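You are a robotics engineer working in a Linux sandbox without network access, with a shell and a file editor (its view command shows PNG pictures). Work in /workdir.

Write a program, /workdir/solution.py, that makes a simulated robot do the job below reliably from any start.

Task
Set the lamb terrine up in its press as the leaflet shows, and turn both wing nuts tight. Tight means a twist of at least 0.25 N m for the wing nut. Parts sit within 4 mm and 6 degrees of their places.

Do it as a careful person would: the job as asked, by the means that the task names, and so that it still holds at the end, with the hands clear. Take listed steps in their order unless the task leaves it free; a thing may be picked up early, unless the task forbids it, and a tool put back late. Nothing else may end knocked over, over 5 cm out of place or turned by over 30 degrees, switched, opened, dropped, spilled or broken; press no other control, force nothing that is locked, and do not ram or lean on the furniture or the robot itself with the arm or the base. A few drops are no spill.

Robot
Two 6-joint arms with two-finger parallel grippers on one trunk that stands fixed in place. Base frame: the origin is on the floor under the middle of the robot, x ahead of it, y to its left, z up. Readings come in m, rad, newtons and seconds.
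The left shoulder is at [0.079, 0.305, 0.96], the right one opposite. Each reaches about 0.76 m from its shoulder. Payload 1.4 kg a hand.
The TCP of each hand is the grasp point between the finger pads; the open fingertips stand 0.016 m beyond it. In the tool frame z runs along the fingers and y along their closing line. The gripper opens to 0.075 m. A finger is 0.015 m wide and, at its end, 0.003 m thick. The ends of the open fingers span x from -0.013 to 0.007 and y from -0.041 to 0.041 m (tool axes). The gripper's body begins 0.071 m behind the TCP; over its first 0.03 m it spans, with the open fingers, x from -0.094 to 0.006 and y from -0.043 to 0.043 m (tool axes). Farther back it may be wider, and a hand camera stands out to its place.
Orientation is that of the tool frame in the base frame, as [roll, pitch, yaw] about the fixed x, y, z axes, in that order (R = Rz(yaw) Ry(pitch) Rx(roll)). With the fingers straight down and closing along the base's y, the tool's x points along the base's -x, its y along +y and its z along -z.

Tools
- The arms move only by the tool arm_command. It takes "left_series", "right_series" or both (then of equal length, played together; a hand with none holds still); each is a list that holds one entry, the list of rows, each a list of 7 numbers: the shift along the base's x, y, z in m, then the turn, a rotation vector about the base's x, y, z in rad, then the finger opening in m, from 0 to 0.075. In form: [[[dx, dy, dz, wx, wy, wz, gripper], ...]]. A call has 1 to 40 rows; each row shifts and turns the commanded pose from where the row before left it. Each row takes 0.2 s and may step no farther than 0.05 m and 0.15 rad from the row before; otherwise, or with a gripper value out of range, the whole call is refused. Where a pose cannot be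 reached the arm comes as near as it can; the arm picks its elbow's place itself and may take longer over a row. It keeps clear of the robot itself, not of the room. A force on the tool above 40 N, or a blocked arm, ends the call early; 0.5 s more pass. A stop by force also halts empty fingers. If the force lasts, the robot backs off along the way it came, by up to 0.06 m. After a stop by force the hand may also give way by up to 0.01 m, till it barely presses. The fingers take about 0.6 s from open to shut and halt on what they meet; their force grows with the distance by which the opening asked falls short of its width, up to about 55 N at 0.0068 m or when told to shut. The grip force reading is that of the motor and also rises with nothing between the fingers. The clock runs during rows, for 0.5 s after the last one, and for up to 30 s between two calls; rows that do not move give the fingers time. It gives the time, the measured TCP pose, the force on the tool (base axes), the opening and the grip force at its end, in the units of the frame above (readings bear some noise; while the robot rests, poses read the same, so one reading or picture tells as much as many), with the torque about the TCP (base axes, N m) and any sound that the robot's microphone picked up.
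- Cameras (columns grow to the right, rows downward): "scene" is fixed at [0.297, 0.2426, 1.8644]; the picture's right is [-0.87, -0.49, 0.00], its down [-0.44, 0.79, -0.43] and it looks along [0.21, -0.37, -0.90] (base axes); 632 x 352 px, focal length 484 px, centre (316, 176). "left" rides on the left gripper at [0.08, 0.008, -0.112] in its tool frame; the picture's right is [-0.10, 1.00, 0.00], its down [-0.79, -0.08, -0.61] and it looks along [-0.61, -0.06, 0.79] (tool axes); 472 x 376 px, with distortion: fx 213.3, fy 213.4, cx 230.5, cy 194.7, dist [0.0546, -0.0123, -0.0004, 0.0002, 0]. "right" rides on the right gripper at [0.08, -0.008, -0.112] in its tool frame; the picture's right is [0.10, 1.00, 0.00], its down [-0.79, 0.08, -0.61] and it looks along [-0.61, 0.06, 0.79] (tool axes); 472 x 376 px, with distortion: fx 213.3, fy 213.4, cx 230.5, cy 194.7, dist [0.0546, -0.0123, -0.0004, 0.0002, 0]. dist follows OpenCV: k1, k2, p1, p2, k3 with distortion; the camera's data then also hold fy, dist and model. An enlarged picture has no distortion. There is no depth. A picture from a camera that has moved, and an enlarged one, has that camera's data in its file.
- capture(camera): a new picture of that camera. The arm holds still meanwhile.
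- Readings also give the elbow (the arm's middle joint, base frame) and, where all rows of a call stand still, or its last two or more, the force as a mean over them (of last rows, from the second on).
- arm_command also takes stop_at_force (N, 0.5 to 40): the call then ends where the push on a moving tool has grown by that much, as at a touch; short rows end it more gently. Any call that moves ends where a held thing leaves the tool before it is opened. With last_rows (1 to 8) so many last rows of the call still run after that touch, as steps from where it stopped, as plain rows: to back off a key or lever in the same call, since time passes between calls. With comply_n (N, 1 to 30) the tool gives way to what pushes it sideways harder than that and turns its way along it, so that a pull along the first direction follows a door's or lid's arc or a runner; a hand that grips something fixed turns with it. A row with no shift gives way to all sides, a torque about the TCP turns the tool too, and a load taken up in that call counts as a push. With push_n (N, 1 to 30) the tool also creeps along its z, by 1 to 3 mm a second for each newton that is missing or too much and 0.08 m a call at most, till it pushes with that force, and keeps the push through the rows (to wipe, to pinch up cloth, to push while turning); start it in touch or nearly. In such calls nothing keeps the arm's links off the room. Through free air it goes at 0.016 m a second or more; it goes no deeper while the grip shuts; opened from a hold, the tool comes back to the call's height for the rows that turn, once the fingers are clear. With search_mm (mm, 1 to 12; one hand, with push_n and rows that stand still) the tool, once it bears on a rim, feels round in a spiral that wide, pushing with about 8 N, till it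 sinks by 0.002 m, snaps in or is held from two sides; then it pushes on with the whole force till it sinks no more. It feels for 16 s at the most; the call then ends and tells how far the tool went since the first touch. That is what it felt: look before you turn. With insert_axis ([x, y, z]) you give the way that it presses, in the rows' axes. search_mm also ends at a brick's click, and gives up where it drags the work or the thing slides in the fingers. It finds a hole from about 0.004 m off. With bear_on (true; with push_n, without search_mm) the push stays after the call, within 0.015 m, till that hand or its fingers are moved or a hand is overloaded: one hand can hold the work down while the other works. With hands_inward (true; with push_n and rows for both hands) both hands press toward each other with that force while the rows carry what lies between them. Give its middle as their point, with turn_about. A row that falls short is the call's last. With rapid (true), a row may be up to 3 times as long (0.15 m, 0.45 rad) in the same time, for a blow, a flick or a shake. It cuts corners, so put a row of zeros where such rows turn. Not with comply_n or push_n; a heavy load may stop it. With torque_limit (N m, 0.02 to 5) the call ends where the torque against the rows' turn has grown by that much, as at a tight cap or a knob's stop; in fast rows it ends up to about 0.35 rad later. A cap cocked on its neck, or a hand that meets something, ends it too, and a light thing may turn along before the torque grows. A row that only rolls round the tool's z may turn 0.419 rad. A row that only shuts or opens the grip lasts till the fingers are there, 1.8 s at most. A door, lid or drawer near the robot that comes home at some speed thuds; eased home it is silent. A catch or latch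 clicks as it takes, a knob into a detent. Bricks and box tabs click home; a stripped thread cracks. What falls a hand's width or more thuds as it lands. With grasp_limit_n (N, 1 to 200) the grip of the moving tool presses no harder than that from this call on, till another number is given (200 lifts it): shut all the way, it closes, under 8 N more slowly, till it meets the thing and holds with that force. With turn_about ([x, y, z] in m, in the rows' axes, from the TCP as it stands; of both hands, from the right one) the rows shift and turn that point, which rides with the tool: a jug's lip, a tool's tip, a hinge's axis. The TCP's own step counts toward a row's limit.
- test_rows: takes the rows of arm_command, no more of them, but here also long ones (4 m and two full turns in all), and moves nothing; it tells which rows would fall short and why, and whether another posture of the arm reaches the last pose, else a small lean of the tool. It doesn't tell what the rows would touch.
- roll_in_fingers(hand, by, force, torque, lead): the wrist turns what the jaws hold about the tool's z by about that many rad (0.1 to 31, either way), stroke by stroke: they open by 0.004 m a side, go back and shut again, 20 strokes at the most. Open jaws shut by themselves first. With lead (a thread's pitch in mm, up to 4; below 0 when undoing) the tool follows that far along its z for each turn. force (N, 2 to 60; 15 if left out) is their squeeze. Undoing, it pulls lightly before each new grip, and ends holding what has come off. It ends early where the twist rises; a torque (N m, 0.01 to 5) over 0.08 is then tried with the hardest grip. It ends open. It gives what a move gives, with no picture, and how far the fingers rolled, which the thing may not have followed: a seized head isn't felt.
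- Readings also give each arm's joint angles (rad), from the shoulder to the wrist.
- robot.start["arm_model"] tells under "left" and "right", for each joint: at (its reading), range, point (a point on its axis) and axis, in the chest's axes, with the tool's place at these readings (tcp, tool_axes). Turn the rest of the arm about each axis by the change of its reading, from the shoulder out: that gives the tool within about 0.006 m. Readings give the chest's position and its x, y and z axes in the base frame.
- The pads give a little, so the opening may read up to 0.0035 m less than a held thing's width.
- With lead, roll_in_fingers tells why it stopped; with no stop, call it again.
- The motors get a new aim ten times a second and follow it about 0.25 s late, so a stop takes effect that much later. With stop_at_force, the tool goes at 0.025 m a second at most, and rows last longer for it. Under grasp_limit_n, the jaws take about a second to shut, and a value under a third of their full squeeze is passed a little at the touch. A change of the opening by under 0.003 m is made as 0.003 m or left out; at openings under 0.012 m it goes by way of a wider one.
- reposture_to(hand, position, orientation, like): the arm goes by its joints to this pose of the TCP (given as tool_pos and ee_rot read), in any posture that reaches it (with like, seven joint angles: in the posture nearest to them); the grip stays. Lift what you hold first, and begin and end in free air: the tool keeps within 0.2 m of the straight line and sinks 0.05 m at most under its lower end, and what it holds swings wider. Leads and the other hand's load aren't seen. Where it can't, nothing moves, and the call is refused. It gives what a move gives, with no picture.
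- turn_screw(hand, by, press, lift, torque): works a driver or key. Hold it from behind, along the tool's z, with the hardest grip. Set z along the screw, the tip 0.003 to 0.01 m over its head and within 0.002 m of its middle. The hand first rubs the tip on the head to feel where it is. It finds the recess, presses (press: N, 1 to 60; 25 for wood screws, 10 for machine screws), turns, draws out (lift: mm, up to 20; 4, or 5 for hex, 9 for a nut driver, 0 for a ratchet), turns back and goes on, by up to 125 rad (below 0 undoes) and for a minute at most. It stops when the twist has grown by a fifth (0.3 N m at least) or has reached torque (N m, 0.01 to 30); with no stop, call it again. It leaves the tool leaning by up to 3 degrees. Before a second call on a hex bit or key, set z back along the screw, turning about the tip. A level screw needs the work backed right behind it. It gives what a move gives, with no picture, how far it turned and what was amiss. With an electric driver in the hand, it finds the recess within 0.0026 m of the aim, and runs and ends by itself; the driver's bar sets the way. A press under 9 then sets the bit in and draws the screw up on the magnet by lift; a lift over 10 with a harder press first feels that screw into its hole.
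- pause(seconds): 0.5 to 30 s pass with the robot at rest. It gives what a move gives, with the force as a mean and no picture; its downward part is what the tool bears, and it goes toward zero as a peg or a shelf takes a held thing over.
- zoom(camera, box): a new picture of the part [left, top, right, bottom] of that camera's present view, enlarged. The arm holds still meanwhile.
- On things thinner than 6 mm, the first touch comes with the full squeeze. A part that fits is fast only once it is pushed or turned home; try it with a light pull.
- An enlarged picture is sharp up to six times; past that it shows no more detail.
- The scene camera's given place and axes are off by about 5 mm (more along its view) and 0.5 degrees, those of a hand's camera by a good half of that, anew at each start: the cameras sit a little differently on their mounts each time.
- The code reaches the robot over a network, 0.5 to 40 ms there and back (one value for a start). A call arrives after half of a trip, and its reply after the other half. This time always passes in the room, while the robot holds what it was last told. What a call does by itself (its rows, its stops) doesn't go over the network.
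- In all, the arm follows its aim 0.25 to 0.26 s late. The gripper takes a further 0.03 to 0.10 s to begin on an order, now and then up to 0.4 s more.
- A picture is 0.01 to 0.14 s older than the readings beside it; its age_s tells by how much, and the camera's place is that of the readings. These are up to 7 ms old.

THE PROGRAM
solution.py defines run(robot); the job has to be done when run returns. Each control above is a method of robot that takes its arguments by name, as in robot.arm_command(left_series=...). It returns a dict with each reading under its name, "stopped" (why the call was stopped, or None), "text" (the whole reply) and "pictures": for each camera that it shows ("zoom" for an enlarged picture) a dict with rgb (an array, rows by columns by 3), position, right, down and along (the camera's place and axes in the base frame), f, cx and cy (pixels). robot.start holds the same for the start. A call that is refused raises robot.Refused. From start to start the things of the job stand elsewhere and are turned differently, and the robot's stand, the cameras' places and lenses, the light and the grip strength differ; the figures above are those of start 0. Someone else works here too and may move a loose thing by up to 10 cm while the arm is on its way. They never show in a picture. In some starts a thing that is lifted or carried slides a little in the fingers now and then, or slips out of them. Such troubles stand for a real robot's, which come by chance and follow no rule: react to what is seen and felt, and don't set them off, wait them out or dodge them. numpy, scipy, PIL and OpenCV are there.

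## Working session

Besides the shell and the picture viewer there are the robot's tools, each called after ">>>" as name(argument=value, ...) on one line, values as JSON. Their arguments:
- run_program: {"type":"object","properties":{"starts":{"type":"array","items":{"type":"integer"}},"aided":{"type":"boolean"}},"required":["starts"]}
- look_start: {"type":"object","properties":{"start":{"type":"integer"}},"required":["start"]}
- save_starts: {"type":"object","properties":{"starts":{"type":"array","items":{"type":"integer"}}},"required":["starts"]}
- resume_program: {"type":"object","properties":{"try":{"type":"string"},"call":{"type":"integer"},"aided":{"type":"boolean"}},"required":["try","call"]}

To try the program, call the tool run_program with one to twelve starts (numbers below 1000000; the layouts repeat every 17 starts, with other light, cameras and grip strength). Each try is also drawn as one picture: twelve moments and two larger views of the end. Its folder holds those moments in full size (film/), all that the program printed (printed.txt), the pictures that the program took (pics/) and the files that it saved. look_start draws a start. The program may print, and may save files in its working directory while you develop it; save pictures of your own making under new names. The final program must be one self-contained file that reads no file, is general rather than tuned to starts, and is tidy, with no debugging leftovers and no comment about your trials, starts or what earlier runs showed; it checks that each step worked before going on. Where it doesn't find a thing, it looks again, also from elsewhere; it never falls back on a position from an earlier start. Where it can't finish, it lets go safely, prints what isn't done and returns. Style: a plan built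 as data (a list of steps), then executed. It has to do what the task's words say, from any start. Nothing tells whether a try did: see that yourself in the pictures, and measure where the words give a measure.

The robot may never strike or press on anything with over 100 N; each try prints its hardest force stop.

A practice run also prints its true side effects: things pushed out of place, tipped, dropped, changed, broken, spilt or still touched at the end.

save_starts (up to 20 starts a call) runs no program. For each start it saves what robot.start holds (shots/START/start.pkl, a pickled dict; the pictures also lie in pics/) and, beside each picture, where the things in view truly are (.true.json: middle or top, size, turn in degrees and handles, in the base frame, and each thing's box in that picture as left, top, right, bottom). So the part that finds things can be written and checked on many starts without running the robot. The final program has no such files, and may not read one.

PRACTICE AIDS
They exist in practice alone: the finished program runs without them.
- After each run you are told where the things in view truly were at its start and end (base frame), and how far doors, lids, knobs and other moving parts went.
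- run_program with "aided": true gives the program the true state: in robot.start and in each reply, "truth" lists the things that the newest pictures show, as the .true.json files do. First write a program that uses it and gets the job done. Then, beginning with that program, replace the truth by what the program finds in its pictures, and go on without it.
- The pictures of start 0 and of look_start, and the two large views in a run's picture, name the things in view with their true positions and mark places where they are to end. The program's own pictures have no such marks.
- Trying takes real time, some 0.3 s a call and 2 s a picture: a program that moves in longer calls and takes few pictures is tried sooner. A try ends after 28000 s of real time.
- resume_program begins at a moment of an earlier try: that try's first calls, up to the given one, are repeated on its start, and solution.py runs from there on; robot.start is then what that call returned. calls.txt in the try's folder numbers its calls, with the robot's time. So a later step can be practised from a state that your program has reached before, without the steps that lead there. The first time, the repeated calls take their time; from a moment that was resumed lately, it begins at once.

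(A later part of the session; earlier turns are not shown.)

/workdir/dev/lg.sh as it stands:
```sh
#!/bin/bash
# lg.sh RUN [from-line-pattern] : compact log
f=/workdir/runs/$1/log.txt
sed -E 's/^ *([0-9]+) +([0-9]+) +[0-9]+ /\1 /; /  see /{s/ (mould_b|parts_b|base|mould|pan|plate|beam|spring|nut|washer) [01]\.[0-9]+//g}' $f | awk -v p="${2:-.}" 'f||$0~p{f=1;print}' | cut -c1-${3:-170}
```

```bash
cd /workdir/dev; cat e_arm.py; grep -n "nut" c_parts.py i_plan.py
```

```text
# ---------------------------------------------------------------- arms

def spins(axis, angles):
    """Rotation matrices about one coordinate axis, for an array of angles."""
    i, j = (axis + 1) % 3, (axis + 2) % 3
    out = np.zeros(np.shape(angles) + (3, 3))
    out[..., axis, axis] = 1
    out[..., i, i] = out[..., j, j] = np.cos(angles)
    out[..., j, i] = np.sin(angles)
    out[..., i, j] = -out[..., j, i]
    return out


class Chain:
    """One arm's kinematics. Angles count from the posture with the arm ahead and the fingers straight down."""
    JOINTS = [0, 1, 3, 4, 5, 6]
    AXES = [2, 1, 1, 1, 0, 2]
    REFERENCE = np.array([0, 0, 1, 1, 1, 0]) * np.pi / 2

    def __init__(self, model, chest):
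        at, limits, points, axes = (np.array(model[key])[self.JOINTS] for key in ("at", "range", "point", "axis"))
        moved, places, signs = pose(chest), [], []
        for point, axis, angle, k in zip(points, unit(axes), self.REFERENCE - at, self.AXES):
            places.append(apply(moved, point))
            signs.append(np.sign(moved[k, :3] @ axis))
            moved = moved @ pose(point, turn(axis * angle)) @ pose(-point)
        wrist = np.array([places[5][0], places[0][1], places[4][2]])
        self.limits = np.sort((limits - self.REFERENCE[:, None]) * np.array(signs)[:, None], 1)
        self.foot = places[0]
        self.links = np.diff([*places[:4], wrist, wrist, apply(moved, model["tcp"])], axis=0) * [1, 0, 1]
        self.down = np.diag([-1.0, 1.0, -1.0])
        self.slants = np.arctan2(self.links[1:3, 0], self.links[1:3, 2])
        self.straight = self.slants[0] - self.slants[1]

    def frames(self, angles):
        """For postures, the tool's pose and each joint's place and axis."""
        angles = np.asarray(angles, float)
        rotation, place, places, axes = np.eye(3), self.foot + np.zeros(angles.shape[:-1] + (3,)), [], []
        for k, axis in enumerate(self.AXES):
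            rotation = rotation @ spins(axis, angles[..., k])
            places.append(place)
            axes.append(rotation[..., axis])
            place = place + rotation @ self.links[k]
        return pose(place, rotation @ self.down), np.stack(places, -2), np.stack(axes, -2)

    def tool(self, angles):
        return self.frames(angles)[0]

    def solve(self, tools):
        """The postures for tool poses, and how far each stays from full stretch (about rad; below zero if beyond)."""
        rotation = tools[..., :3, :3] @ self.down
        wrist = tools[..., :3, 3] - rotation @ self.links[5] - self.foot
        heading = np.arctan2(wrist[..., 1], wrist[..., 0])
        local = spins(2, -heading) @ rotation
        pitch = np.arctan2(local[..., 0, 2], local[..., 2, 2])
        side = np.arcsin(np.clip(-local[..., 1, 2], -1, 1))
        roll = np.arctan2(local[..., 1, 0], local[..., 1, 1])
        span = (spins(2, -heading) @ wrist[..., None])[..., 0] - spins(1, pitch) @ self.links[3] - self.links[0]
        upper, fore = np.linalg.norm(self.links[1:3], axis=1)
        length = np.maximum(np.linalg.norm(span, axis=-1), 1e-6)
        bend = np.arccos(np.clip((length ** 2 - upper ** 2 - fore ** 2) / (2 * upper * fore), -1, 1))
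        slope = np.arctan2(span[..., 0], span[..., 2]) - np.arctan2(fore * np.sin(bend), upper + fore * np.cos(bend))
        shoulder, elbow = slope - self.slants[0], bend + self.straight
        angles = np.stack([heading, shoulder, elbow, wrap(pitch - shoulder - elbow), side, roll], -1)
        return angles, 5 * (upper + fore - length)

    def margin(self, angles):
        return np.minimum(angles - self.limits[:, 0], self.limits[:, 1] - angles).min(-1)


class Trunk:
    """The trunk, which stands a little off its reported pose. Its place takes reported poses to true ones."""

    def __init__(self, start, belief):
        self.chest, self.error = np.array(start["chest position"]), np.zeros(6)
        belief.add(self, spread_of((8, 8, 4), (1, 1, 1.5)))

    def place(self, step=None):
        return nudged(np.eye(4), self.error + (0 if step is None else step[self.slot]), self.chest)

    def twists(self):
        return self.belief.rows(self, twist_about(self.chest))

    def correct(self, step):
        self.error = self.error + step[self.slot]


class Hand:
    """One arm: what it reads, what it was last told, and how far its readings are believed to be off.

    Its errors are, for each joint, an offset, a flex under gravity and a play, and a small wander of the tool."""
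    STIFFNESS = np.array([80, 80, 80, 10, 10, 10])
    WANDER = spread_of(1.0, 0.25)

    def __init__(self, name, start, trunk, belief):
        self.name, self.side, self.trunk = name, 1 if name == "left" else -1, trunk
        self.chain = Chain(start["arm_model"][name], trunk.chest)
        self.errors, self.play, self.trim, self.load = np.zeros(24), np.zeros(6), np.zeros(6), 0.0
        self.errors[6:12] = np.array([0, 0.5, 0.3, 7, 4, 0]) * 1e-3
        belief.add(self, np.r_[np.array([30, 25, 20, 45, 30, 30, 0, 1.2, 1.2, 3.5, 5, 3, *[2.5] * 6]) * 1e-3, self.WANDER])
        self.noted = np.zeros(6)
        self.note(start)
        self.aim, self.opening, self.held = self.angles, WIDE_OPEN, None
        self.camera = Camera(name, start["pictures"][name], belief, self)
        self.rest = pose((0.09, self.side * 0.52, 1.0), turn(UP * self.side * 1.43) @ self.chain.down)

    def note(self, reply, way=()):
        """Takes in the readings of a reply, after a move by way of these postures."""
        self.gap, self.moment = reply[self.name + "_finger_gap"], np.array(reply[self.name + "_moment"])
        self.set_reading(pose(reply[self.name + "_tool_pos"],
                              Rotation.from_euler("xyz", reply[self.name + "_ee_rot"]).as_matrix()))
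        changes = np.diff([self.noted, *way, self.angles], axis=0)
        for change in changes:
            self.play = np.clip(self.play + change / 0.01, -1, 1)
        self.wander(np.exp(-0.02 - np.linalg.norm(changes, axis=1).sum() / 0.4))
        self.noted = self.angles

    def holds(self, width):
        """Whether the fingers have shut on something of this width."""
        return -0.0035 < self.gap - width < 0.002 and self.gap > EMPTY

    def set_reading(self, read):
        self.read, self.angles = read, self.chain.solve(read)[0]

    def wander(self, kept):
        """Forgets all but this share of the tool's wander."""
        self.errors[18:] *= kept
        self.belief.redefine(self, self.belief.rows(self, np.diag(np.r_[np.ones(18), np.full(6, kept)])))
        self.loosen(np.sqrt(1 - kept ** 2))

    def loosen(self, times):
        """Allows for so many times the usual wander."""
        self.belief.loosen(self.belief.rows(self, np.eye(24)[18:]).T * self.WANDER * times)

    def torques(self, angles, load=None):
        """The torques of gravity at the joints: of the arm's own weight, and of its load."""
        tool, places, axes = self.chain.frames(angles)
        load = self.load if load is None else load
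        joint = np.moveaxis(places, -2, 0)
        weights = [(0.9, (joint[1] + joint[2]) / 2, 1), (0.9, (joint[2] + joint[3]) / 2, 2), (0.4, joint[3], 2),
                   (0.4, joint[5], 4), (0.9, tool[..., :3, :] @ [-0.03, 0, -0.12, 1], 5), (load, tool[..., :3, 3], 5)]
        lever = np.cross(-9.81 * UP, axes)
        torques = [mass * np.sum((point[..., None, :] - places) * lever, -1) * (np.arange(6) <= last)
                   for mass, point, last in weights]
        return sum(torques[:-1]), torques[-1]

    def bias(self, angles, errors):
        return errors[:6] + errors[6:12] * sum(self.torques(angles)) + errors[12:18] * self.play

    def tool_at(self, angles, step=None):
        """Where the tool truly is at these readings."""
        errors = self.errors if step is None else self.errors + step[self.slot]
        tool = self.trunk.place(step) @ self.chain.tool(angles + self.bias(angles, errors))
        return pose(tool[..., :3, 3] + errors[18:21], turn(errors[21:]) @ tool[..., :3, :3])

    def place(self, step=None):
        return self.tool_at(self.angles, step)

    def twists(self):
        tool, places, axes = self.chain.frames(self.angles + self.bias(self.angles, self.errors))
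        joints = np.c_[np.cross(places, axes), axes].T
        return self.trunk.twists() + self.belief.rows(self, np.c_[
            joints, joints * sum(self.torques(self.angles)), joints * self.play, twist_about(tool[:3, 3])])

    def correct(self, step):
        self.errors = self.errors + step[self.slot]

    def postures(self, tools, load=0.0):
        """About the readings at which the tool truly has these poses, and how far they stay from the arm's limits."""
        true, stretch = self.chain.solve(inverse(self.trunk.place()) @ tools)
        angles = true - self.bias(self.angles, self.errors)
        margin = np.minimum(stretch, self.chain.margin(angles))
        if load > 0.15:
            aims = angles - self.torques(angles, load)[1] / self.STIFFNESS
            margin = np.minimum(margin, 0.025 + np.minimum(self.chain.margin(aims), aims[..., 2] - self.chain.straight))
        return angles, margin

    def exact(self, tools):
        """The readings at which the tool truly has these poses."""
        angles = first = self.postures(tools)[0]
        for _ in range(3):
            angles = angles + first - self.postures(self.tool_at(angles))[0]
        return angles

    def detour(self, angles, offset):
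        """The postures on a straight way by this offset, and as far toward the shoulder as it takes to reach there."""
        tool = self.chain.tool(angles)
        offsets = offset + np.arange(0, 0.3, 0.01)[:, None] * unit((self.chain.foot - tool[:3, 3]) * [1, 1, 0])
        offset = offsets[np.argmax(self.chain.solve(shifted(tool, offsets))[1] > 0.08)] * offset.any()
        postures = self.chain.solve(shifted(tool, np.linspace(ORIGIN, offset, int(np.linalg.norm(offset) / 0.012) + 2)))[0]
        return np.clip(postures, *(self.chain.limits + [0.03, -0.03]).T)

    def aims(self, postures, loads=None):
        """What the arm is to be told so that it comes to these postures in spite of its load and its friction."""
        return postures - self.torques(postures, loads)[1] / self.STIFFNESS + self.trim

    def told(self):
        """The posture that the present aim stands for."""
        posture = self.angles
        for _ in range(4):
            posture = posture + self.aim - self.aims(posture)
        return posture

    def rows(self, aims, openings):
        """The rows from the present aim through these aims."""
        tools = self.chain.tool(np.vstack([self.aim, aims]))
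        return np.c_[[difference(b, a) for a, b in zip(tools, tools[1:])], np.broadcast_to(openings, len(aims))]

    def arm_shape(self):
        """The forearm and the upper arm, roughly, in the base frame."""
        shape, joints = Shape(1), self.chain.frames(self.angles)[1]
        for ends in (joints[1:3], joints[2:4]):
            shape.solid([end + 0.06 * sign * axis for end in ends for sign in (1, -1) for axis in np.eye(3)])
        return shape.finish(0.03)


def line(a, b, step, step_turn=0.1):
    """Poses from a, which is left out, straight to b."""
    change = difference(b, a)
    count = int(max(np.linalg.norm(change[:3]) / step, np.linalg.norm(change[3:]) / step_turn)) + 1
    return np.array([nudged(a, change * (k + 1) / count) for k in range(count)])

c_parts.py:118:def nut_shape():
c_parts.py:244:        "nut": Kind(nut_shape(), BRASS, ([-16, -13, -10, 10, 13, 16], [0], [9, 13]), rolls=(0, 90), grasps=tips + hub,
i_plan.py:5:         "spring": (0.128, 0.044), "washer": (0.158, 0.014), "nut": (0.161, 0.011)}
i_plan.py:79:    """Where a part goes down into its seat; a nut also has to be turned by half a turn at a time."""
i_plan.py:83:    if thing.name == "nut":
i_plan.py:112:    rests = kind.rests if thing.name == "nut" else kind.rests[:1]
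```

```bash
cd /workdir/dev; sed -n 110,140p c_parts.py; sed -n 160,247p c_parts.py; sed -n 1,130p i_plan.py
```

```text
def tube_shape(*sizes):
    shape = Shape(0.0015)
    add_tube(shape, *sizes)
    return shape.finish(0.004)


def nut_shape():
    shape = Shape(0.0018)
    add_tube(shape, 0.008, 0.0042, 0.0105, 0.0004)
    wing = np.array([(5.3, 2.0), (8.3, 2.5), (14, 3.9), (20.6, 10.4), (21.5, 13), (20.7, 17.4), (19.3, 19.1),
                     (17.2, 19.8), (10.3, 17.6), (5.3, 10.6)]) * MM
    for sign in (1, -1):
        rim = np.c_[sign * wing[:, 0], np.zeros(len(wing)), wing[:, 1]]
        for side in (Y_AXIS, -Y_AXIS):
            for a, b in zip(rim[1:], rim[2:]):
                shape.line(a + side * 0.0018, b + side * 0.0018, side, np.cross(Y_AXIS, b - a) * sign)
        for k in (4, 6):
            faces = (np.cross(Y_AXIS, rim[j + 1] - rim[j]) * sign for j in (k - 1, k))
            shape.line(rim[k] - Y_AXIS * 0.0018, rim[k] + Y_AXIS * 0.0018, *faces, kind=OUTLINE)
        shape.solid(np.r_[rim + Y_AXIS * 0.0018, rim - Y_AXIS * 0.0018])
    return shape.finish(0.004)


def add_fingers(shape, half):
    # Along the finger: its z, the x of its trailing edge and its thickness.
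    sections = np.array([(16, -6.1, 2.9), (-11.4, -30.9, 7.6), (-48, -69, 22.5), (-72, -94, 22.5)]) * MM
    outline = np.array([(5.3, 15.4, -30.5), (5.15, 7.63, -11.4), (4.95, 2.86, 16), (4.95, 0.1, 16), (-6.1, 0.05, 16),
                        (-25.1, 0.15, -5)]) * MM + Y_AXIS * half
    for sign in (1, -1):
    return shape.finish(0.012)


class Grasp:
    """A way to hold a thing: the tool's pose in the thing's frame, with the point that the pads meet at."""

    def __init__(self, tool, point, width, opening, cost):
        self.tool, self.point, self.width, self.opening, self.cost = tool, np.array(point, float), width, opening, cost
        self.pinch = apply(inverse(tool), self.point)

    def moved(self, tool):
        """The same pinch with the tool at another pose in the thing's frame."""
        return Grasp(tool, apply(tool, self.pinch), self.width, self.opening, 0.0)


def pinches(points, width, opening, leans, depths, closing=Y_AXIS, cost=0.0, lean_cost=0.3, above=UP):
    """Grasps from above at these points, leaning about the closing line, with the tips so deep past the point."""
    grasps = []
    for point, lean, depth, sign in itertools.product(points, leans, depths, (1, -1)):
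        along = turn(closing * lean * DEG) @ -above
        rotation = np.c_[np.cross(sign * closing, along), sign * closing, along]
        tool = pose(np.array(point) + along * (depth - FINGERTIP), rotation) @ pose(X_AXIS * (0.0005 + 0.2 * depth))
        price = cost + lean_cost * (lean / 45) ** 2 + 8 * abs(point[0]) + 250 * (max(depths) - depth)
        grasps.append(Grasp(tool, point, width, opening, price))
    return grasps


class Kind:
    """What all things of one sort share: shape, colour, symmetry, ways to lie and to be held, and load on a hand."""

    def __init__(self, shape, colour, paint, spins=2, flips=False, rolls=(0,), grasps=(), load=0.02, skews=(), rocks=(),
                 slack=None):
        self.shape, self.colour, self.grasps, self.load = shape, colour, list(grasps), load
        self.slack = spread_of(0.15, 0.012 / shape.size) if slack is None else slack
        # By how many degrees the closing line may be askew, and by how many a thing that is set down rights itself.
        self.skews, self.rocks = skews, rocks
        self.paint = np.array(list(itertools.product(*paint))) * MM
        self.round, self.small = spins > 2, shape.size < 0.06
        self.rests = [turned(X_AXIS * roll * DEG) for roll in rolls]
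        overturns = [np.eye(4), turned(X_AXIS * np.pi, shape.middle)][:1 + flips]
        self.symmetries = np.array([over @ turned(UP * 2 * np.pi * k / spins) for over in overturns for k in range(spins)])

    def support(self, contour, place):
        """How well a view bears out a thing of this kind at a place in the camera's frame (0 to 1)."""
        if not self.small:
            return contour.support()
        paint = contour.view.project(apply(place, self.paint))
        return contour.support() * min(1.0, 0.3 + 1.2 * contour.view.likeness(paint, self.colour).mean())


def make_kinds():
    def row(half, count):
        return np.linspace(-half, half, count)

    def along(offsets, z):
        return [(x * MM, 0, z * MM) for x in offsets]

    leans = range(-40, 41, 10)
    base = base_shape()
    posts = [grasp for heading in range(-60, 61, 10) for grasp in pinches(
        [(POST, 0, 0.125), (POST, 0, 0.105)], 0.008, 0.045, range(-85, 86, 5), [0.016], turn(UP * heading * DEG)[0],
        lean_cost=0)]
    room = clearance(gripper_shape(45), np.array([grasp.tool for grasp in posts]), [(base, np.eye(4))])
    posts = list(itertools.compress(posts, room > 0.012))
    tips = pinches(along([0], 14), 0.043, 0.057, range(-130, 131, 10), [0.004, 0.0025], X_AXIS, lean_cost=0.05)
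    hub = [grasp for side in (Y_AXIS, -Y_AXIS) for grasp in pinches(
        [side * 0.005 + UP * 0.0053], 0.0105, 0.021, range(-30, 31, 10), [0.004, 0.002], UP, 0.3, above=side)]
    return {
        "mould board": Kind(board_shape(0.22, False), PINE, (row(104, 6), row(129, 6), [10])),
        "parts board": Kind(board_shape(0.2, True), PINE, (row(94, 6), row(129, 6), [10]), spins=1),
        "base": Kind(base, GREEN, (row(120, 6), row(55, 4), [25]), load=1.075, grasps=posts),
        "pan": Kind(pan_shape(), STEEL, (row(70, 5), row(24, 3), [5]), load=0.2, skews=(5, 10, 15), grasps=pinches(
            [(x, 0.0435, 0.012) for x in (0, 0.012, -0.012)], 0.002, 0.013, leans, [0.0045])),
        "mould": Kind(mould_shape(), MEAT, (row(60, 6), row(14, 3), [46]), load=0.5, skews=(5, 10), grasps=pinches(
            along([0, 6, 12, 24], 50), 0.058, WIDE_OPEN, leans, [0.012])),
        "plate": Kind(plate_shape(), WALNUT, (row(44, 6), row(7, 3), [36]), load=0.1, skews=(6, 12), grasps=pinches(
            along([0, 6, 15, 30], 29), 0.023, 0.038, leans, [0.01])),
        "beam": Kind(beam_shape(), WALNUT, (row(95, 8), row(10, 3), [16]), flips=True, rolls=(0, 30), load=0.1,
                     skews=(5, 10, 15), grasps=pinches(along([0, 30, 55], 9), 0.03, 0.045, leans, [0.006, 0.004])),
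        "spring": Kind(tube_shape(0.0088, 0.0055, 0.03, 0.0005), BLUE, (row(5, 2), row(5, 2), [5, 15, 25]), 24, True,
                       (0, 90, 65), pinches(along([0], 20), 0.018, 0.03, range(0, 91, 10), [0.006, 0.004]), rocks=(5, 10),
                       slack=spread_of((4, 0.2, 0.6), (0, 18, 2))),
        "washer": Kind(tube_shape(0.012, 0.0043, 0.003, 0.0002), STEEL, (row(6, 2), row(6, 2), [3]), 24, True,
                       grasps=pinches(along([0], 1.5), 0.024, 0.036, range(0, 51, 10), [0.004, 0.0008, -0.0003])),
        "nut": Kind(nut_shape(), BRASS, ([-16, -13, -10, 10, 13, 16], [0], [9, 13]), rolls=(0, 90), grasps=tips + hub,
                    skews=(5,), rocks=(8, 16)),
    }

# ---------------------------------------------------------------- planning

# For each part: how high it sits above the foot of the base, and how far above that it meets its guides.
SEATS = {"pan": (0.025, 0.006), "mould": (0.03, 0.004), "plate": (0.076, 0.014), "beam": (0.112, 0.06),
         "spring": (0.128, 0.044), "washer": (0.158, 0.014), "nut": (0.161, 0.011)}
HOVER = 0.04
ELBOW_ROOM = 0.012
STILL = np.eye(4)
# A move is a pair of poses: the tool is moved by the first in the base frame and by the second in its own.
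TAKING = [(STILL, STILL), (STILL, pose(-UP * HOVER)), (pose(UP * HOVER), STILL), (STILL, pose(-UP * HOVER / 2))]


class Station:
    """A place at which a thing is taken or put, with the price of doing so by each hand, variant and grasp."""

    def __init__(self, hands, kind, grasps, place, moves, obstacles, skews=(), rocks=(), symmetries=None):
        self.hands, self.grasps, self.place, self.moves, self.obstacles = hands, grasps, place, moves, obstacles
        self.load = kind.load if kind else 0.0
        # A choice among grasps leaves some reach to spare for the one grasp that comes of it.
        self.spare = 0.04 if len(grasps) > 1 else 0.005
        self.symmetries = kind.symmetries if symmetries is None else symmetries
        slacks = np.array([ORIGIN] + [axis * sign * angle * DEG for axis, angles in ((X_AXIS, skews), (Y_AXIS, rocks))
                                      for angle in angles for sign in (1, -1)])
        holds = np.array([grasp.tool for grasp in grasps])
        pivots = pose(np.array([grasp.pinch for grasp in grasps]))
        holds = holds @ pivots @ pose(ORIGIN, Rotation.from_rotvec(slacks).as_matrix())[:, None] @ inverse(pivots)
        self.tools = (place @ self.symmetries[:, None, None] @ holds).reshape(-1, len(grasps), 4, 4)
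        hull = gripper_shape(round(grasps[0].opening / MM)).hull
        above = (self.tools[..., 2, :3] @ hull.T).min(-1) + self.tools[..., 2, 3] > TABLE + MM
        slack_prices = np.tile(np.linalg.norm(slacks * [4, 2.5, 0], axis=1), len(self.symmetries))[:, None]
        self.prices = np.array([slack_prices + self.reach_prices(hand, above) for hand in hands])
        self.checked = np.zeros(len(grasps), bool)

    def reach_prices(self, hand, usable):
        distances = np.linalg.norm((self.tools[..., :3, 3] - hand.chain.foot)[..., :2], axis=-1)
        margins = np.where(usable & (distances < 0.8), np.inf, 0)
        for outer, inner in self.moves:
            open_ = margins > self.spare
            margins[open_] = np.minimum(margins[open_], hand.postures(outer @ self.tools[open_] @ inner, self.load)[1])
        return np.where(margins > self.spare, 0.7 * np.exp(-(np.maximum(margins, 0) - 0.04) / 0.06) + distances, np.inf)

    def check(self, grasp):
        """Adds the price of coming near to other things with this grasp."""
        variants = np.flatnonzero(np.isfinite(self.prices[:, :, grasp]).any(0))
        tools = np.concatenate([outer @ self.tools[variants, grasp] @ inner for outer, inner in self.moves])
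        gripper = round(self.grasps[grasp].opening / MM)
        tips, body = (clearance(shape, tools, self.obstacles, 0.015).reshape(len(self.moves), -1).min(0)
                      for shape in (gripper_shape(gripper, False), gripper_shape()))
        price = 0.6 * np.maximum(0, 1 - tips / 0.006) ** 2 + (1 - body / 0.015) ** 2
        self.prices[:, variants, grasp] += np.where((tips > self.spare / 40) & (body > self.spare / 20), price, np.inf)
        self.checked[grasp] = True

    def table(self):
        """The price for each hand and grasp."""
        return self.prices.min(1)

    def best(self):
        """The cheapest hand and grasp, by their numbers, or None."""
        while True:
            table = self.table() + [grasp.cost for grasp in self.grasps]
            hand, grasp = np.unravel_index(table.argmin(), table.shape)
            if not np.isfinite(table[hand, grasp]):
                return None
            if self.checked[grasp]:
                return hand, grasp
            self.check(grasp)

    def choice(self, hand, grasp):
        """The best tool pose for this hand and grasp, and the symmetry of the thing that goes with it."""
        variant = self.prices[hand, :, grasp].argmin()
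        return self.tools[variant, grasp], self.symmetries[variant * len(self.symmetries) // len(self.tools)]


def seat_place(base, name, side=0):
    return base @ pose((side * POST, 0, SEATS[name][0]))


def seat_station(hands, thing, grasps, place, obstacles):
    """Where a part goes down into its seat; a nut also has to be turned by half a turn at a time."""
    up = place[:3, 2]
    moves = [(pose(up * rise), STILL) for rise in np.linspace(SEATS[thing.name][1] + 0.015, 0, 4)]
    symmetries = thing.kind.symmetries
    if thing.name == "nut":
        symmetries = np.array([turned(UP * yaw) for yaw in np.arange(0, 360, 10) * DEG])
        moves += [(pose(up * rise) @ turned(-up * angle * DEG, place[:3, 3]), STILL)
                  for angle in (181, -6, 90, 45, 135) for rise in (0.012, -0.008)]
    return Station(hands, thing.kind, grasps, place, moves, obstacles, symmetries=symmetries)


def press_before(bench, site, name):
    """The base at a site, with the parts that come before the named one."""
    earlier = list(SEATS)[:list(SEATS).index(name)]
    return [(bench.base.shape, site)] + [(bench.named(part)[0].shape, seat_place(site, part, side)) for part in earlier
                                         for side in ((1, -1) if len(bench.named(part)) > 1 else (0,))]


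def reach(bench, points):
    """How far the points lie from the nearer arm."""
    return np.min([np.linalg.norm((points - hand.chain.foot)[..., :2], axis=-1) for hand in bench.hands], axis=0)


def spots(bench, thing, reserved, movable=()):
    """Places on the boards and behind them at which the thing may be set down.

    Each comes with its price and with those of the movable things that would have to leave it first."""
    kind, boards = thing.kind, bench.floors()[:2]
    middle = (bench.boards[0].centre() + bench.boards[1].centre()) / 2
    grid = np.meshgrid(np.arange(-0.09, 0.1 if kind.small else 0.26, 0.0125), np.arange(-0.3, 0.3, 0.0125), 0.0)
    tops = np.stack(grid, -1).reshape(-1, 3) + middle
    tops[:, 2] = ground(boards, tops)
    fixed = reserved + bench.solids([thing, *bench.boards, *movable]) + [(FITTINGS, boards[1][1])] + bench.surroundings()
    rests = kind.rests if thing.name == "nut" else kind.rests[:1]
    found = []
    for lie in lies(kind, rests, (30 if kind.small else 22.5) * DEG):
        places = shifted(lie, tops)
        feet = apply(places, kind.shape.middle + (kind.shape.hull - kind.shape.middle) * (1.3 if kind.small else 0.4))
        on_board = (ground(boards, feet.reshape(-1, 3)).reshape(len(places), -1) > TABLE + BOARD / 2).all(1)
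        places = places[on_board | (tops[:, 0] > middle[0]) & (clearance(kind.shape, places, boards) > 0.01)]
        for other in fixed:
            places = places[clearance(kind.shape, places, [other], ELBOW_ROOM) >= ELBOW_ROOM]
        gaps = np.array([clearance(kind.shape, places, others, 0.03) for others in
                         [fixed] + [[(other.shape, other.place())] for other in movable]])
        blocked = gaps < ELBOW_ROOM
        prices = 0.5 * (1 - np.where(blocked, 0.03, gaps).min(0) / 0.03) + 2.5 * blocked.sum(0)
        prices += 4 * np.maximum(0, reach(bench, places[:, :3, 3]) - 0.47)
        for _ in range(10):
            if np.isfinite(prices).any():
                best = prices.argmin()
                found.append((prices[best], places[best], list(itertools.compress(movable, blocked[1:, best]))))
                prices[np.linalg.norm(places[:, :2, 3] - places[best, :2, 3], axis=1) < 0.04] = np.inf
```

```bash
cd /workdir/dev; ./lg.sh 021_start8 "start the first wing" 200 | grep -v "  settle" | head -120
```

```text
831 STEP start the first wing nut False
831   misfit nut 385.1
831   misfit nut 338.2
831 inspect nut
834   see 135 right f1295 z2.0 *nut 0.81(9 1 -0|89/89)
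835 take nut
835 route nut
835    -> right lean 19 w10 [309 -30 754 t161 y-99] to [331 -226 747 t90 y90]
838   see 136 right f1201 z0.8 *nut 0.85(9 1 -0|89/89)
840   see 137 right f1134 z0.4 *nut 0.86(9 1 -0|89/89)
843   see 138 right f1075 z0.6 *nut 0.88(9 1 -0|89/89)
845   shut [10.4]
847   see 139 right f972 z1.8 *nut 0.89(9 0 1|87/88)
847 set_down nut [331 -226 747 t90 y90]
850   see 140 right f990 z0.8 *nut 0.92(8 0 1|90/91)
854   bear -0.1 dz [0.14]
854 let_go right
857   see 141 right f1086 z0.9 *nut 0.93(8 1 0|90/90)
857 take nut
857 route nut
857    -> right lean 10 w43 [344 -225 760 t170 y-180] to [438 176 867 t0 y111]
860   see 142 right f1293 z1.3 *nut 0.78(8 0 -0|90/90)
862   see 143 right f1261 z0.8 *nut 0.81(8 1 0|90/90)
866   see 144 right f1147 z0.3 *nut 0.83(8 1 0|90/90)
871   shut [41.8]
873   see 145 right f1062 z1.3 *nut 0.85(7 0 2|92/90)
873 set_down nut [438 176 867 t0 y111]
875   see 146 right f1074 z0.4 *nut 0.87(6 -2 -1|1/2)
879   bear -0.1 dz [0.79]
879 let_go right
882   see 147 right f1284 z2.0 *nut 0.89(8 0 -0|1/0)
882 take nut
882 route nut
882    -> left lean 10 w43 [436 177 893 t170 y-159] to [454 283 902 t0 y81]
887   see 148 left f1278 z3.1 *nut 0.52(10 2 -0|0/0)
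889   see 149 left f1276 z1.6 *nut 0.46(10 2 -0|0/0)
895   see 150 left f1187 z0.8 *nut 0.58(10 2 -0|0/0)
897   shut [41.8]
899   see 151 left f1075 z1.1 *nut 0.62(9 1 1|1/0)
899 start_nut nut 1
902   see 152 left f366 z4.8 *base 0.69(10 -1 -0|0/0)
903   see 153 left f1097 z1.8 *nut 0.53(10 0 2|0/1)
905   see 154 left f1146 z1.2 *nut 0.62(10 1 2|1/1)
908   see 155 left f1160 z1.1 *nut 0.58(10 0 2|1/1)
923   feel False 12 16.6(1,-1) 15.6(0,-1) 13.4(0,1) 13.3(-0,1) 13.1(0,-0) 12.8(0,-1) 12.4(1,-1) 12.3(0,-1) 12.3(0,-1) 12.6(1,-1) 12.4(1,-0) 12.3(0,-0)
924   bear -0.3 dz [0.51]
925   see 156 left f1161 z1.1 *nut 0.69(10 0 2|1/2)
926   wind 180 off 0.7 -0.2 0.9 yaw 0.7 M [-0.04 -0.02  0.07] F [ 2. -1.  3.] lag7 -0.008 gap 41.8 h 12.8
927   see 157 left f1152 z4.8 *nut 0.82(10 2 2|1/0)
928   bear 0.25 dz [1.22]
929   bear 0.0 dz [0.48]
929 let_go left
932   see 158 left f1287 z3.5 *nut 0.09(122 23 176|1/0)
932 PRINT start the first wing nut: the nut didn't stay on its post
932 STATE 10 call 932
932 STEP start the first wing nut 1
932 free left
933 free right
948   see 159 scene f1443 z6.7
948   see 160 scene f1443 z3.6
948   misfit nut 386.2
948   misfit nut 160.1
948 inspect nut
951   see 161 left f1295 z1.4 *nut 0.82(8 2 0|0/0)
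952 take nut
952 route nut
952    -> left lean 10 w43 [338 263 766 t170 y109] to [454 284 901 t0 y81]
955   see 162 left f1295 z0.8 *nut 0.86(8 2 0|0/0)
957   see 163 left f1282 z0.6 *nut 0.87(8 2 0|0/0)
960   see 164 left f1152 z0.4 *nut 0.87(8 2 0|0/0)
965   shut [41.8]
967   see 165 left f1075 z0.9 *nut 0.82(8 1 0|1/1)
967 start_nut nut 1
970   see 166 left f310 z4.8 *base 0.88(9 -0 -1|0/0)
971   see 167 left f1085 z1.5 *nut 0.85(8 -0 3|0/1)
973   see 168 left f1134 z1.1 *nut 0.87(8 0 3|0/0)
975   see 169 left f1153 z1.3 *nut 0.81(9 1 2|1/0)
990   feel False 12 17.4(-0,-1) 17.2(0,-0) 16.1(1,-0) 15.1(-0,0) 14.3(1,0) 13.3(-0,-0) 13.0(1,0) 12.9(1,0) 13.0(0,-0) 12.9(-0,-0) 13.1(0,-0) 13.1(-1,-0)
991   bear -0.3 dz [0.24]
992   see 170 left f1147 z0.7 *nut 0.85(9 -0 2|2/1)
993   wind 180 off 0.9 -0.7 0.9 yaw 0.2 M [-0.06 -0.05  0.06] F [-3. -1. -0.] lag7 -0.003 gap 41.8 h 13.6
994   see 171 left f1147 z3.4 *nut 0.82(10 3 3|1/1)
995   bear 0.25 dz [2.86]
996   bear 0.0 dz [1.24]
996 let_go left
998 TEXT ['heard: thud']
999   see 172 left f1279 z2.8 *nut 0.12(75 380 181|1/90)
999 PRINT start the first wing nut: the nut didn't stay on its post
999 STATE 11 call 999
999 STEP start the first wing nut 2
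999 free left
1000 free right
1014   see 173 scene f1443 z3.4
1014   see 174 scene f1443 z3.1
1016   see 175 left f228 z5.1
1026   see 176 left f685 z4.5
1026   see 177 left f685 z3.5
1029   see 178 right f228 z2.2
1039   see 179 right f685 z4.2
1039   see 180 right f685 z2.6
1042   see 181 left f228 z1.8
1051   see 182 left f685 z3.1
1051   see 183 left f685 z2.7
1054   see 184 right f228 z1.1
1064   see 185 right f685 z3.0
1064   see 186 right f685 z1.6
1067   see 187 left f228 z2.4
1076   see 188 left f685 z2.2
1076   see 189 left f685 z2.1
1079   see 190 right f228 z3.2
1087   see 191 right f685 z3.5
1087   see 192 right f685 z3.0
1088 PRINT start the first wing nut: not found: nut
1088 PRINT Not done: start the first wing nut; start the second wing nut; run the wing nuts down; turn both wing nuts tight
1088 free left
1089 free right
1090 STATE 99 call 1090
```

```bash
cd /workdir/dev; ./lg.sh 021_start12 "start the first wing" 200 | grep -A22 "start_nut" | grep -v "  settle" | head -90; echo ======; ./lg.sh 021_start2 "start the first wing" 200 | grep -A22 "start_nut" | head -80
```

```text
758 start_nut nut 1
760   see 160 left f361 z3.3 *base 0.73(8 3 -1|0/0)
761   see 161 left f1120 z1.2 *nut 0.71(8 3 1|0/1)
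763   see 162 left f1160 z1.4 *nut 0.58(8 2 2|0/1)
767   see 163 left f1186 z0.6 *nut 0.52(8 3 2|0/1)
779   feel False 10 15.2(-0,-0) 13.7(-0,1) 13.6(-0,1) 13.7(0,1) 13.6(0,0) 13.6(0,0) 13.6(0,0) 13.5(1,0) 13.6(0,0) 13.8(0,0)
780   bear -0.3 dz [0.22]
781   see 164 left f1186 z0.7 *nut 0.54(9 4 2|1/1)
782   wind 180 off 4.8 0.2 1.1 yaw 0.5 M [-0.05 -0.07  0.06] F [ 2. -1.  4.] lag7 -0.005 gap 41.8 h 14.1
783   see 165 left f1186 z3.2 *nut 0.82(9 5 2|1/0)
784   bear 0.25 dz [1.32]
785   bear 0.0 dz [0.99]
785 let_go left
786 TEXT ['heard: thud']
788   see 166 left f1278 z2.6 *nut 0.07(-165 67 189|1/123)
788 PRINT start the first wing nut: the nut didn't stay on its post
788 STATE 10 call 788
788 STEP start the first wing nut 1
788 free left
789 free right
======
969 start_nut nut 1
970   settle 0.5 -1.8 1.2 a0.4 > 0x > 0.5 -1.8 1.2 a0.4
971   see 177 left f350 z3.5 *base 0.85(8 7 -1|0/0)
972   see 178 left f1135 z0.2 *nut 0.86(6 7 2|1/1)
974   see 179 left f1075 z1.3 *nut 0.83(5 6 2|0/0)
974   settle -0.7 0.0 -0.9 a0.4 > 0x > -0.7 0.0 -0.9 a0.4
976   see 180 left f1187 z1.7 *nut 0.84(6 7 1|0/0)
978   settle -1.2 -0.2 0.1 a0.3 > 2x > 0.0 0.2 -1.2 a0.1
987   feel False 10 14.8(0,-0) 13.5(0,-0) 13.4(-0,0) 13.4(0,-0) 13.3(-0,0) 13.2(0,-0) 13.1(1,-0) 13.2(1,-0) 13.2(1,-0) 13.0(0,-0)
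988   bear -0.3 dz [0.36]
989   see 181 left f1216 z0.9 *nut 0.85(6 7 1|1/1)
990   wind 180 off -2.5 -1.8 -2.7 yaw -0.2 M [-0.06 -0.18  0.03] F [-3. -0. -1.] lag7 0.000 gap 41.8 h 9.8
991   see 182 left f1216 z2.8 *nut 0.85(6 9 1|0/0)
992   bear 0.25 dz [-0.25]
993   bear 0.0 dz [0.23]
993 let_go left
996   see 183 left f1278 z2.3 *nut 0.85(6 8 1|1/0)
996 STATE 10 call 996
996 STEP start the second wing nut False
996   misfit nut 162.1
996 inspect nut
1000   see 184 right f1111 z0.8 *nut 0.87(11 7 0|89/90)
1001 take nut
--
1043 start_nut nut -1
1044   settle -1.4 -0.3 -2.2 a0.3 > 0x > -1.4 -0.3 -2.2 a0.3
1045   see 195 left f346 z4.3 *base 0.61(8 7 -1|0/0)
1046   see 196 left f1173 z1.3 *nut 0.86(8 5 2|1/1)
1048   see 197 left f1230 z1.6 *nut 0.87(8 5 2|1/1)
1049   settle -0.8 0.9 -2.7 a0.6 > 1x > -0.2 0.7 -0.1 a0.3
1051   see 198 left f1246 z1.3 *nut 0.87(9 4 2|0/1)
1051   settle -0.3 0.6 -0.5 a0.2 > 0x > -0.3 0.6 -0.5 a0.2
1060   feel False 10 15.5(1,0) 13.8(1,0) 13.8(0,-0) 14.0(-0,-0) 13.7(-0,-0) 13.6(-0,-0) 13.5(0,-0) 13.5(0,-0) 13.5(0,-0) 13.7(-0,0)
1061   bear -0.3 dz [0.45]
1062   see 199 left f1240 z1.3 *nut 0.88(9 5 2|1/1)
1063   wind 180 off -0.7 2.4 -2.8 yaw 0.8 M [0.07 0.17 0.09] F [-4.  4. -0.] lag7 -0.012 gap 41.8 h 10.5
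1064   see 200 left f1246 z2.4 *nut 0.84(10 6 2|1/0)
1065   bear 0.25 dz [-0.32]
1066   bear 0.0 dz [0.25]
1066 let_go left
1069   see 201 left f1278 z1.8 *nut 0.86(10 6 1|1/0)
1069 STATE 11 call 1069
1069 STEP run the wing nuts down False
1069 turn_nut nut 26 0.0005
1073   see 202 left f367 z2.9 *base 0.93(8 7 -1|0/0)
1074   see 203 left f879 z1.7 *nut 0.83(6 7 0|1/0)
1076   wind -0 off -3.0 -0.7 -10.3 yaw 0.1 M [ 0.03  0.   -0.02] F [-0.  0.  1.] lag7 -0.004 gap 65.8 h 8.2
```

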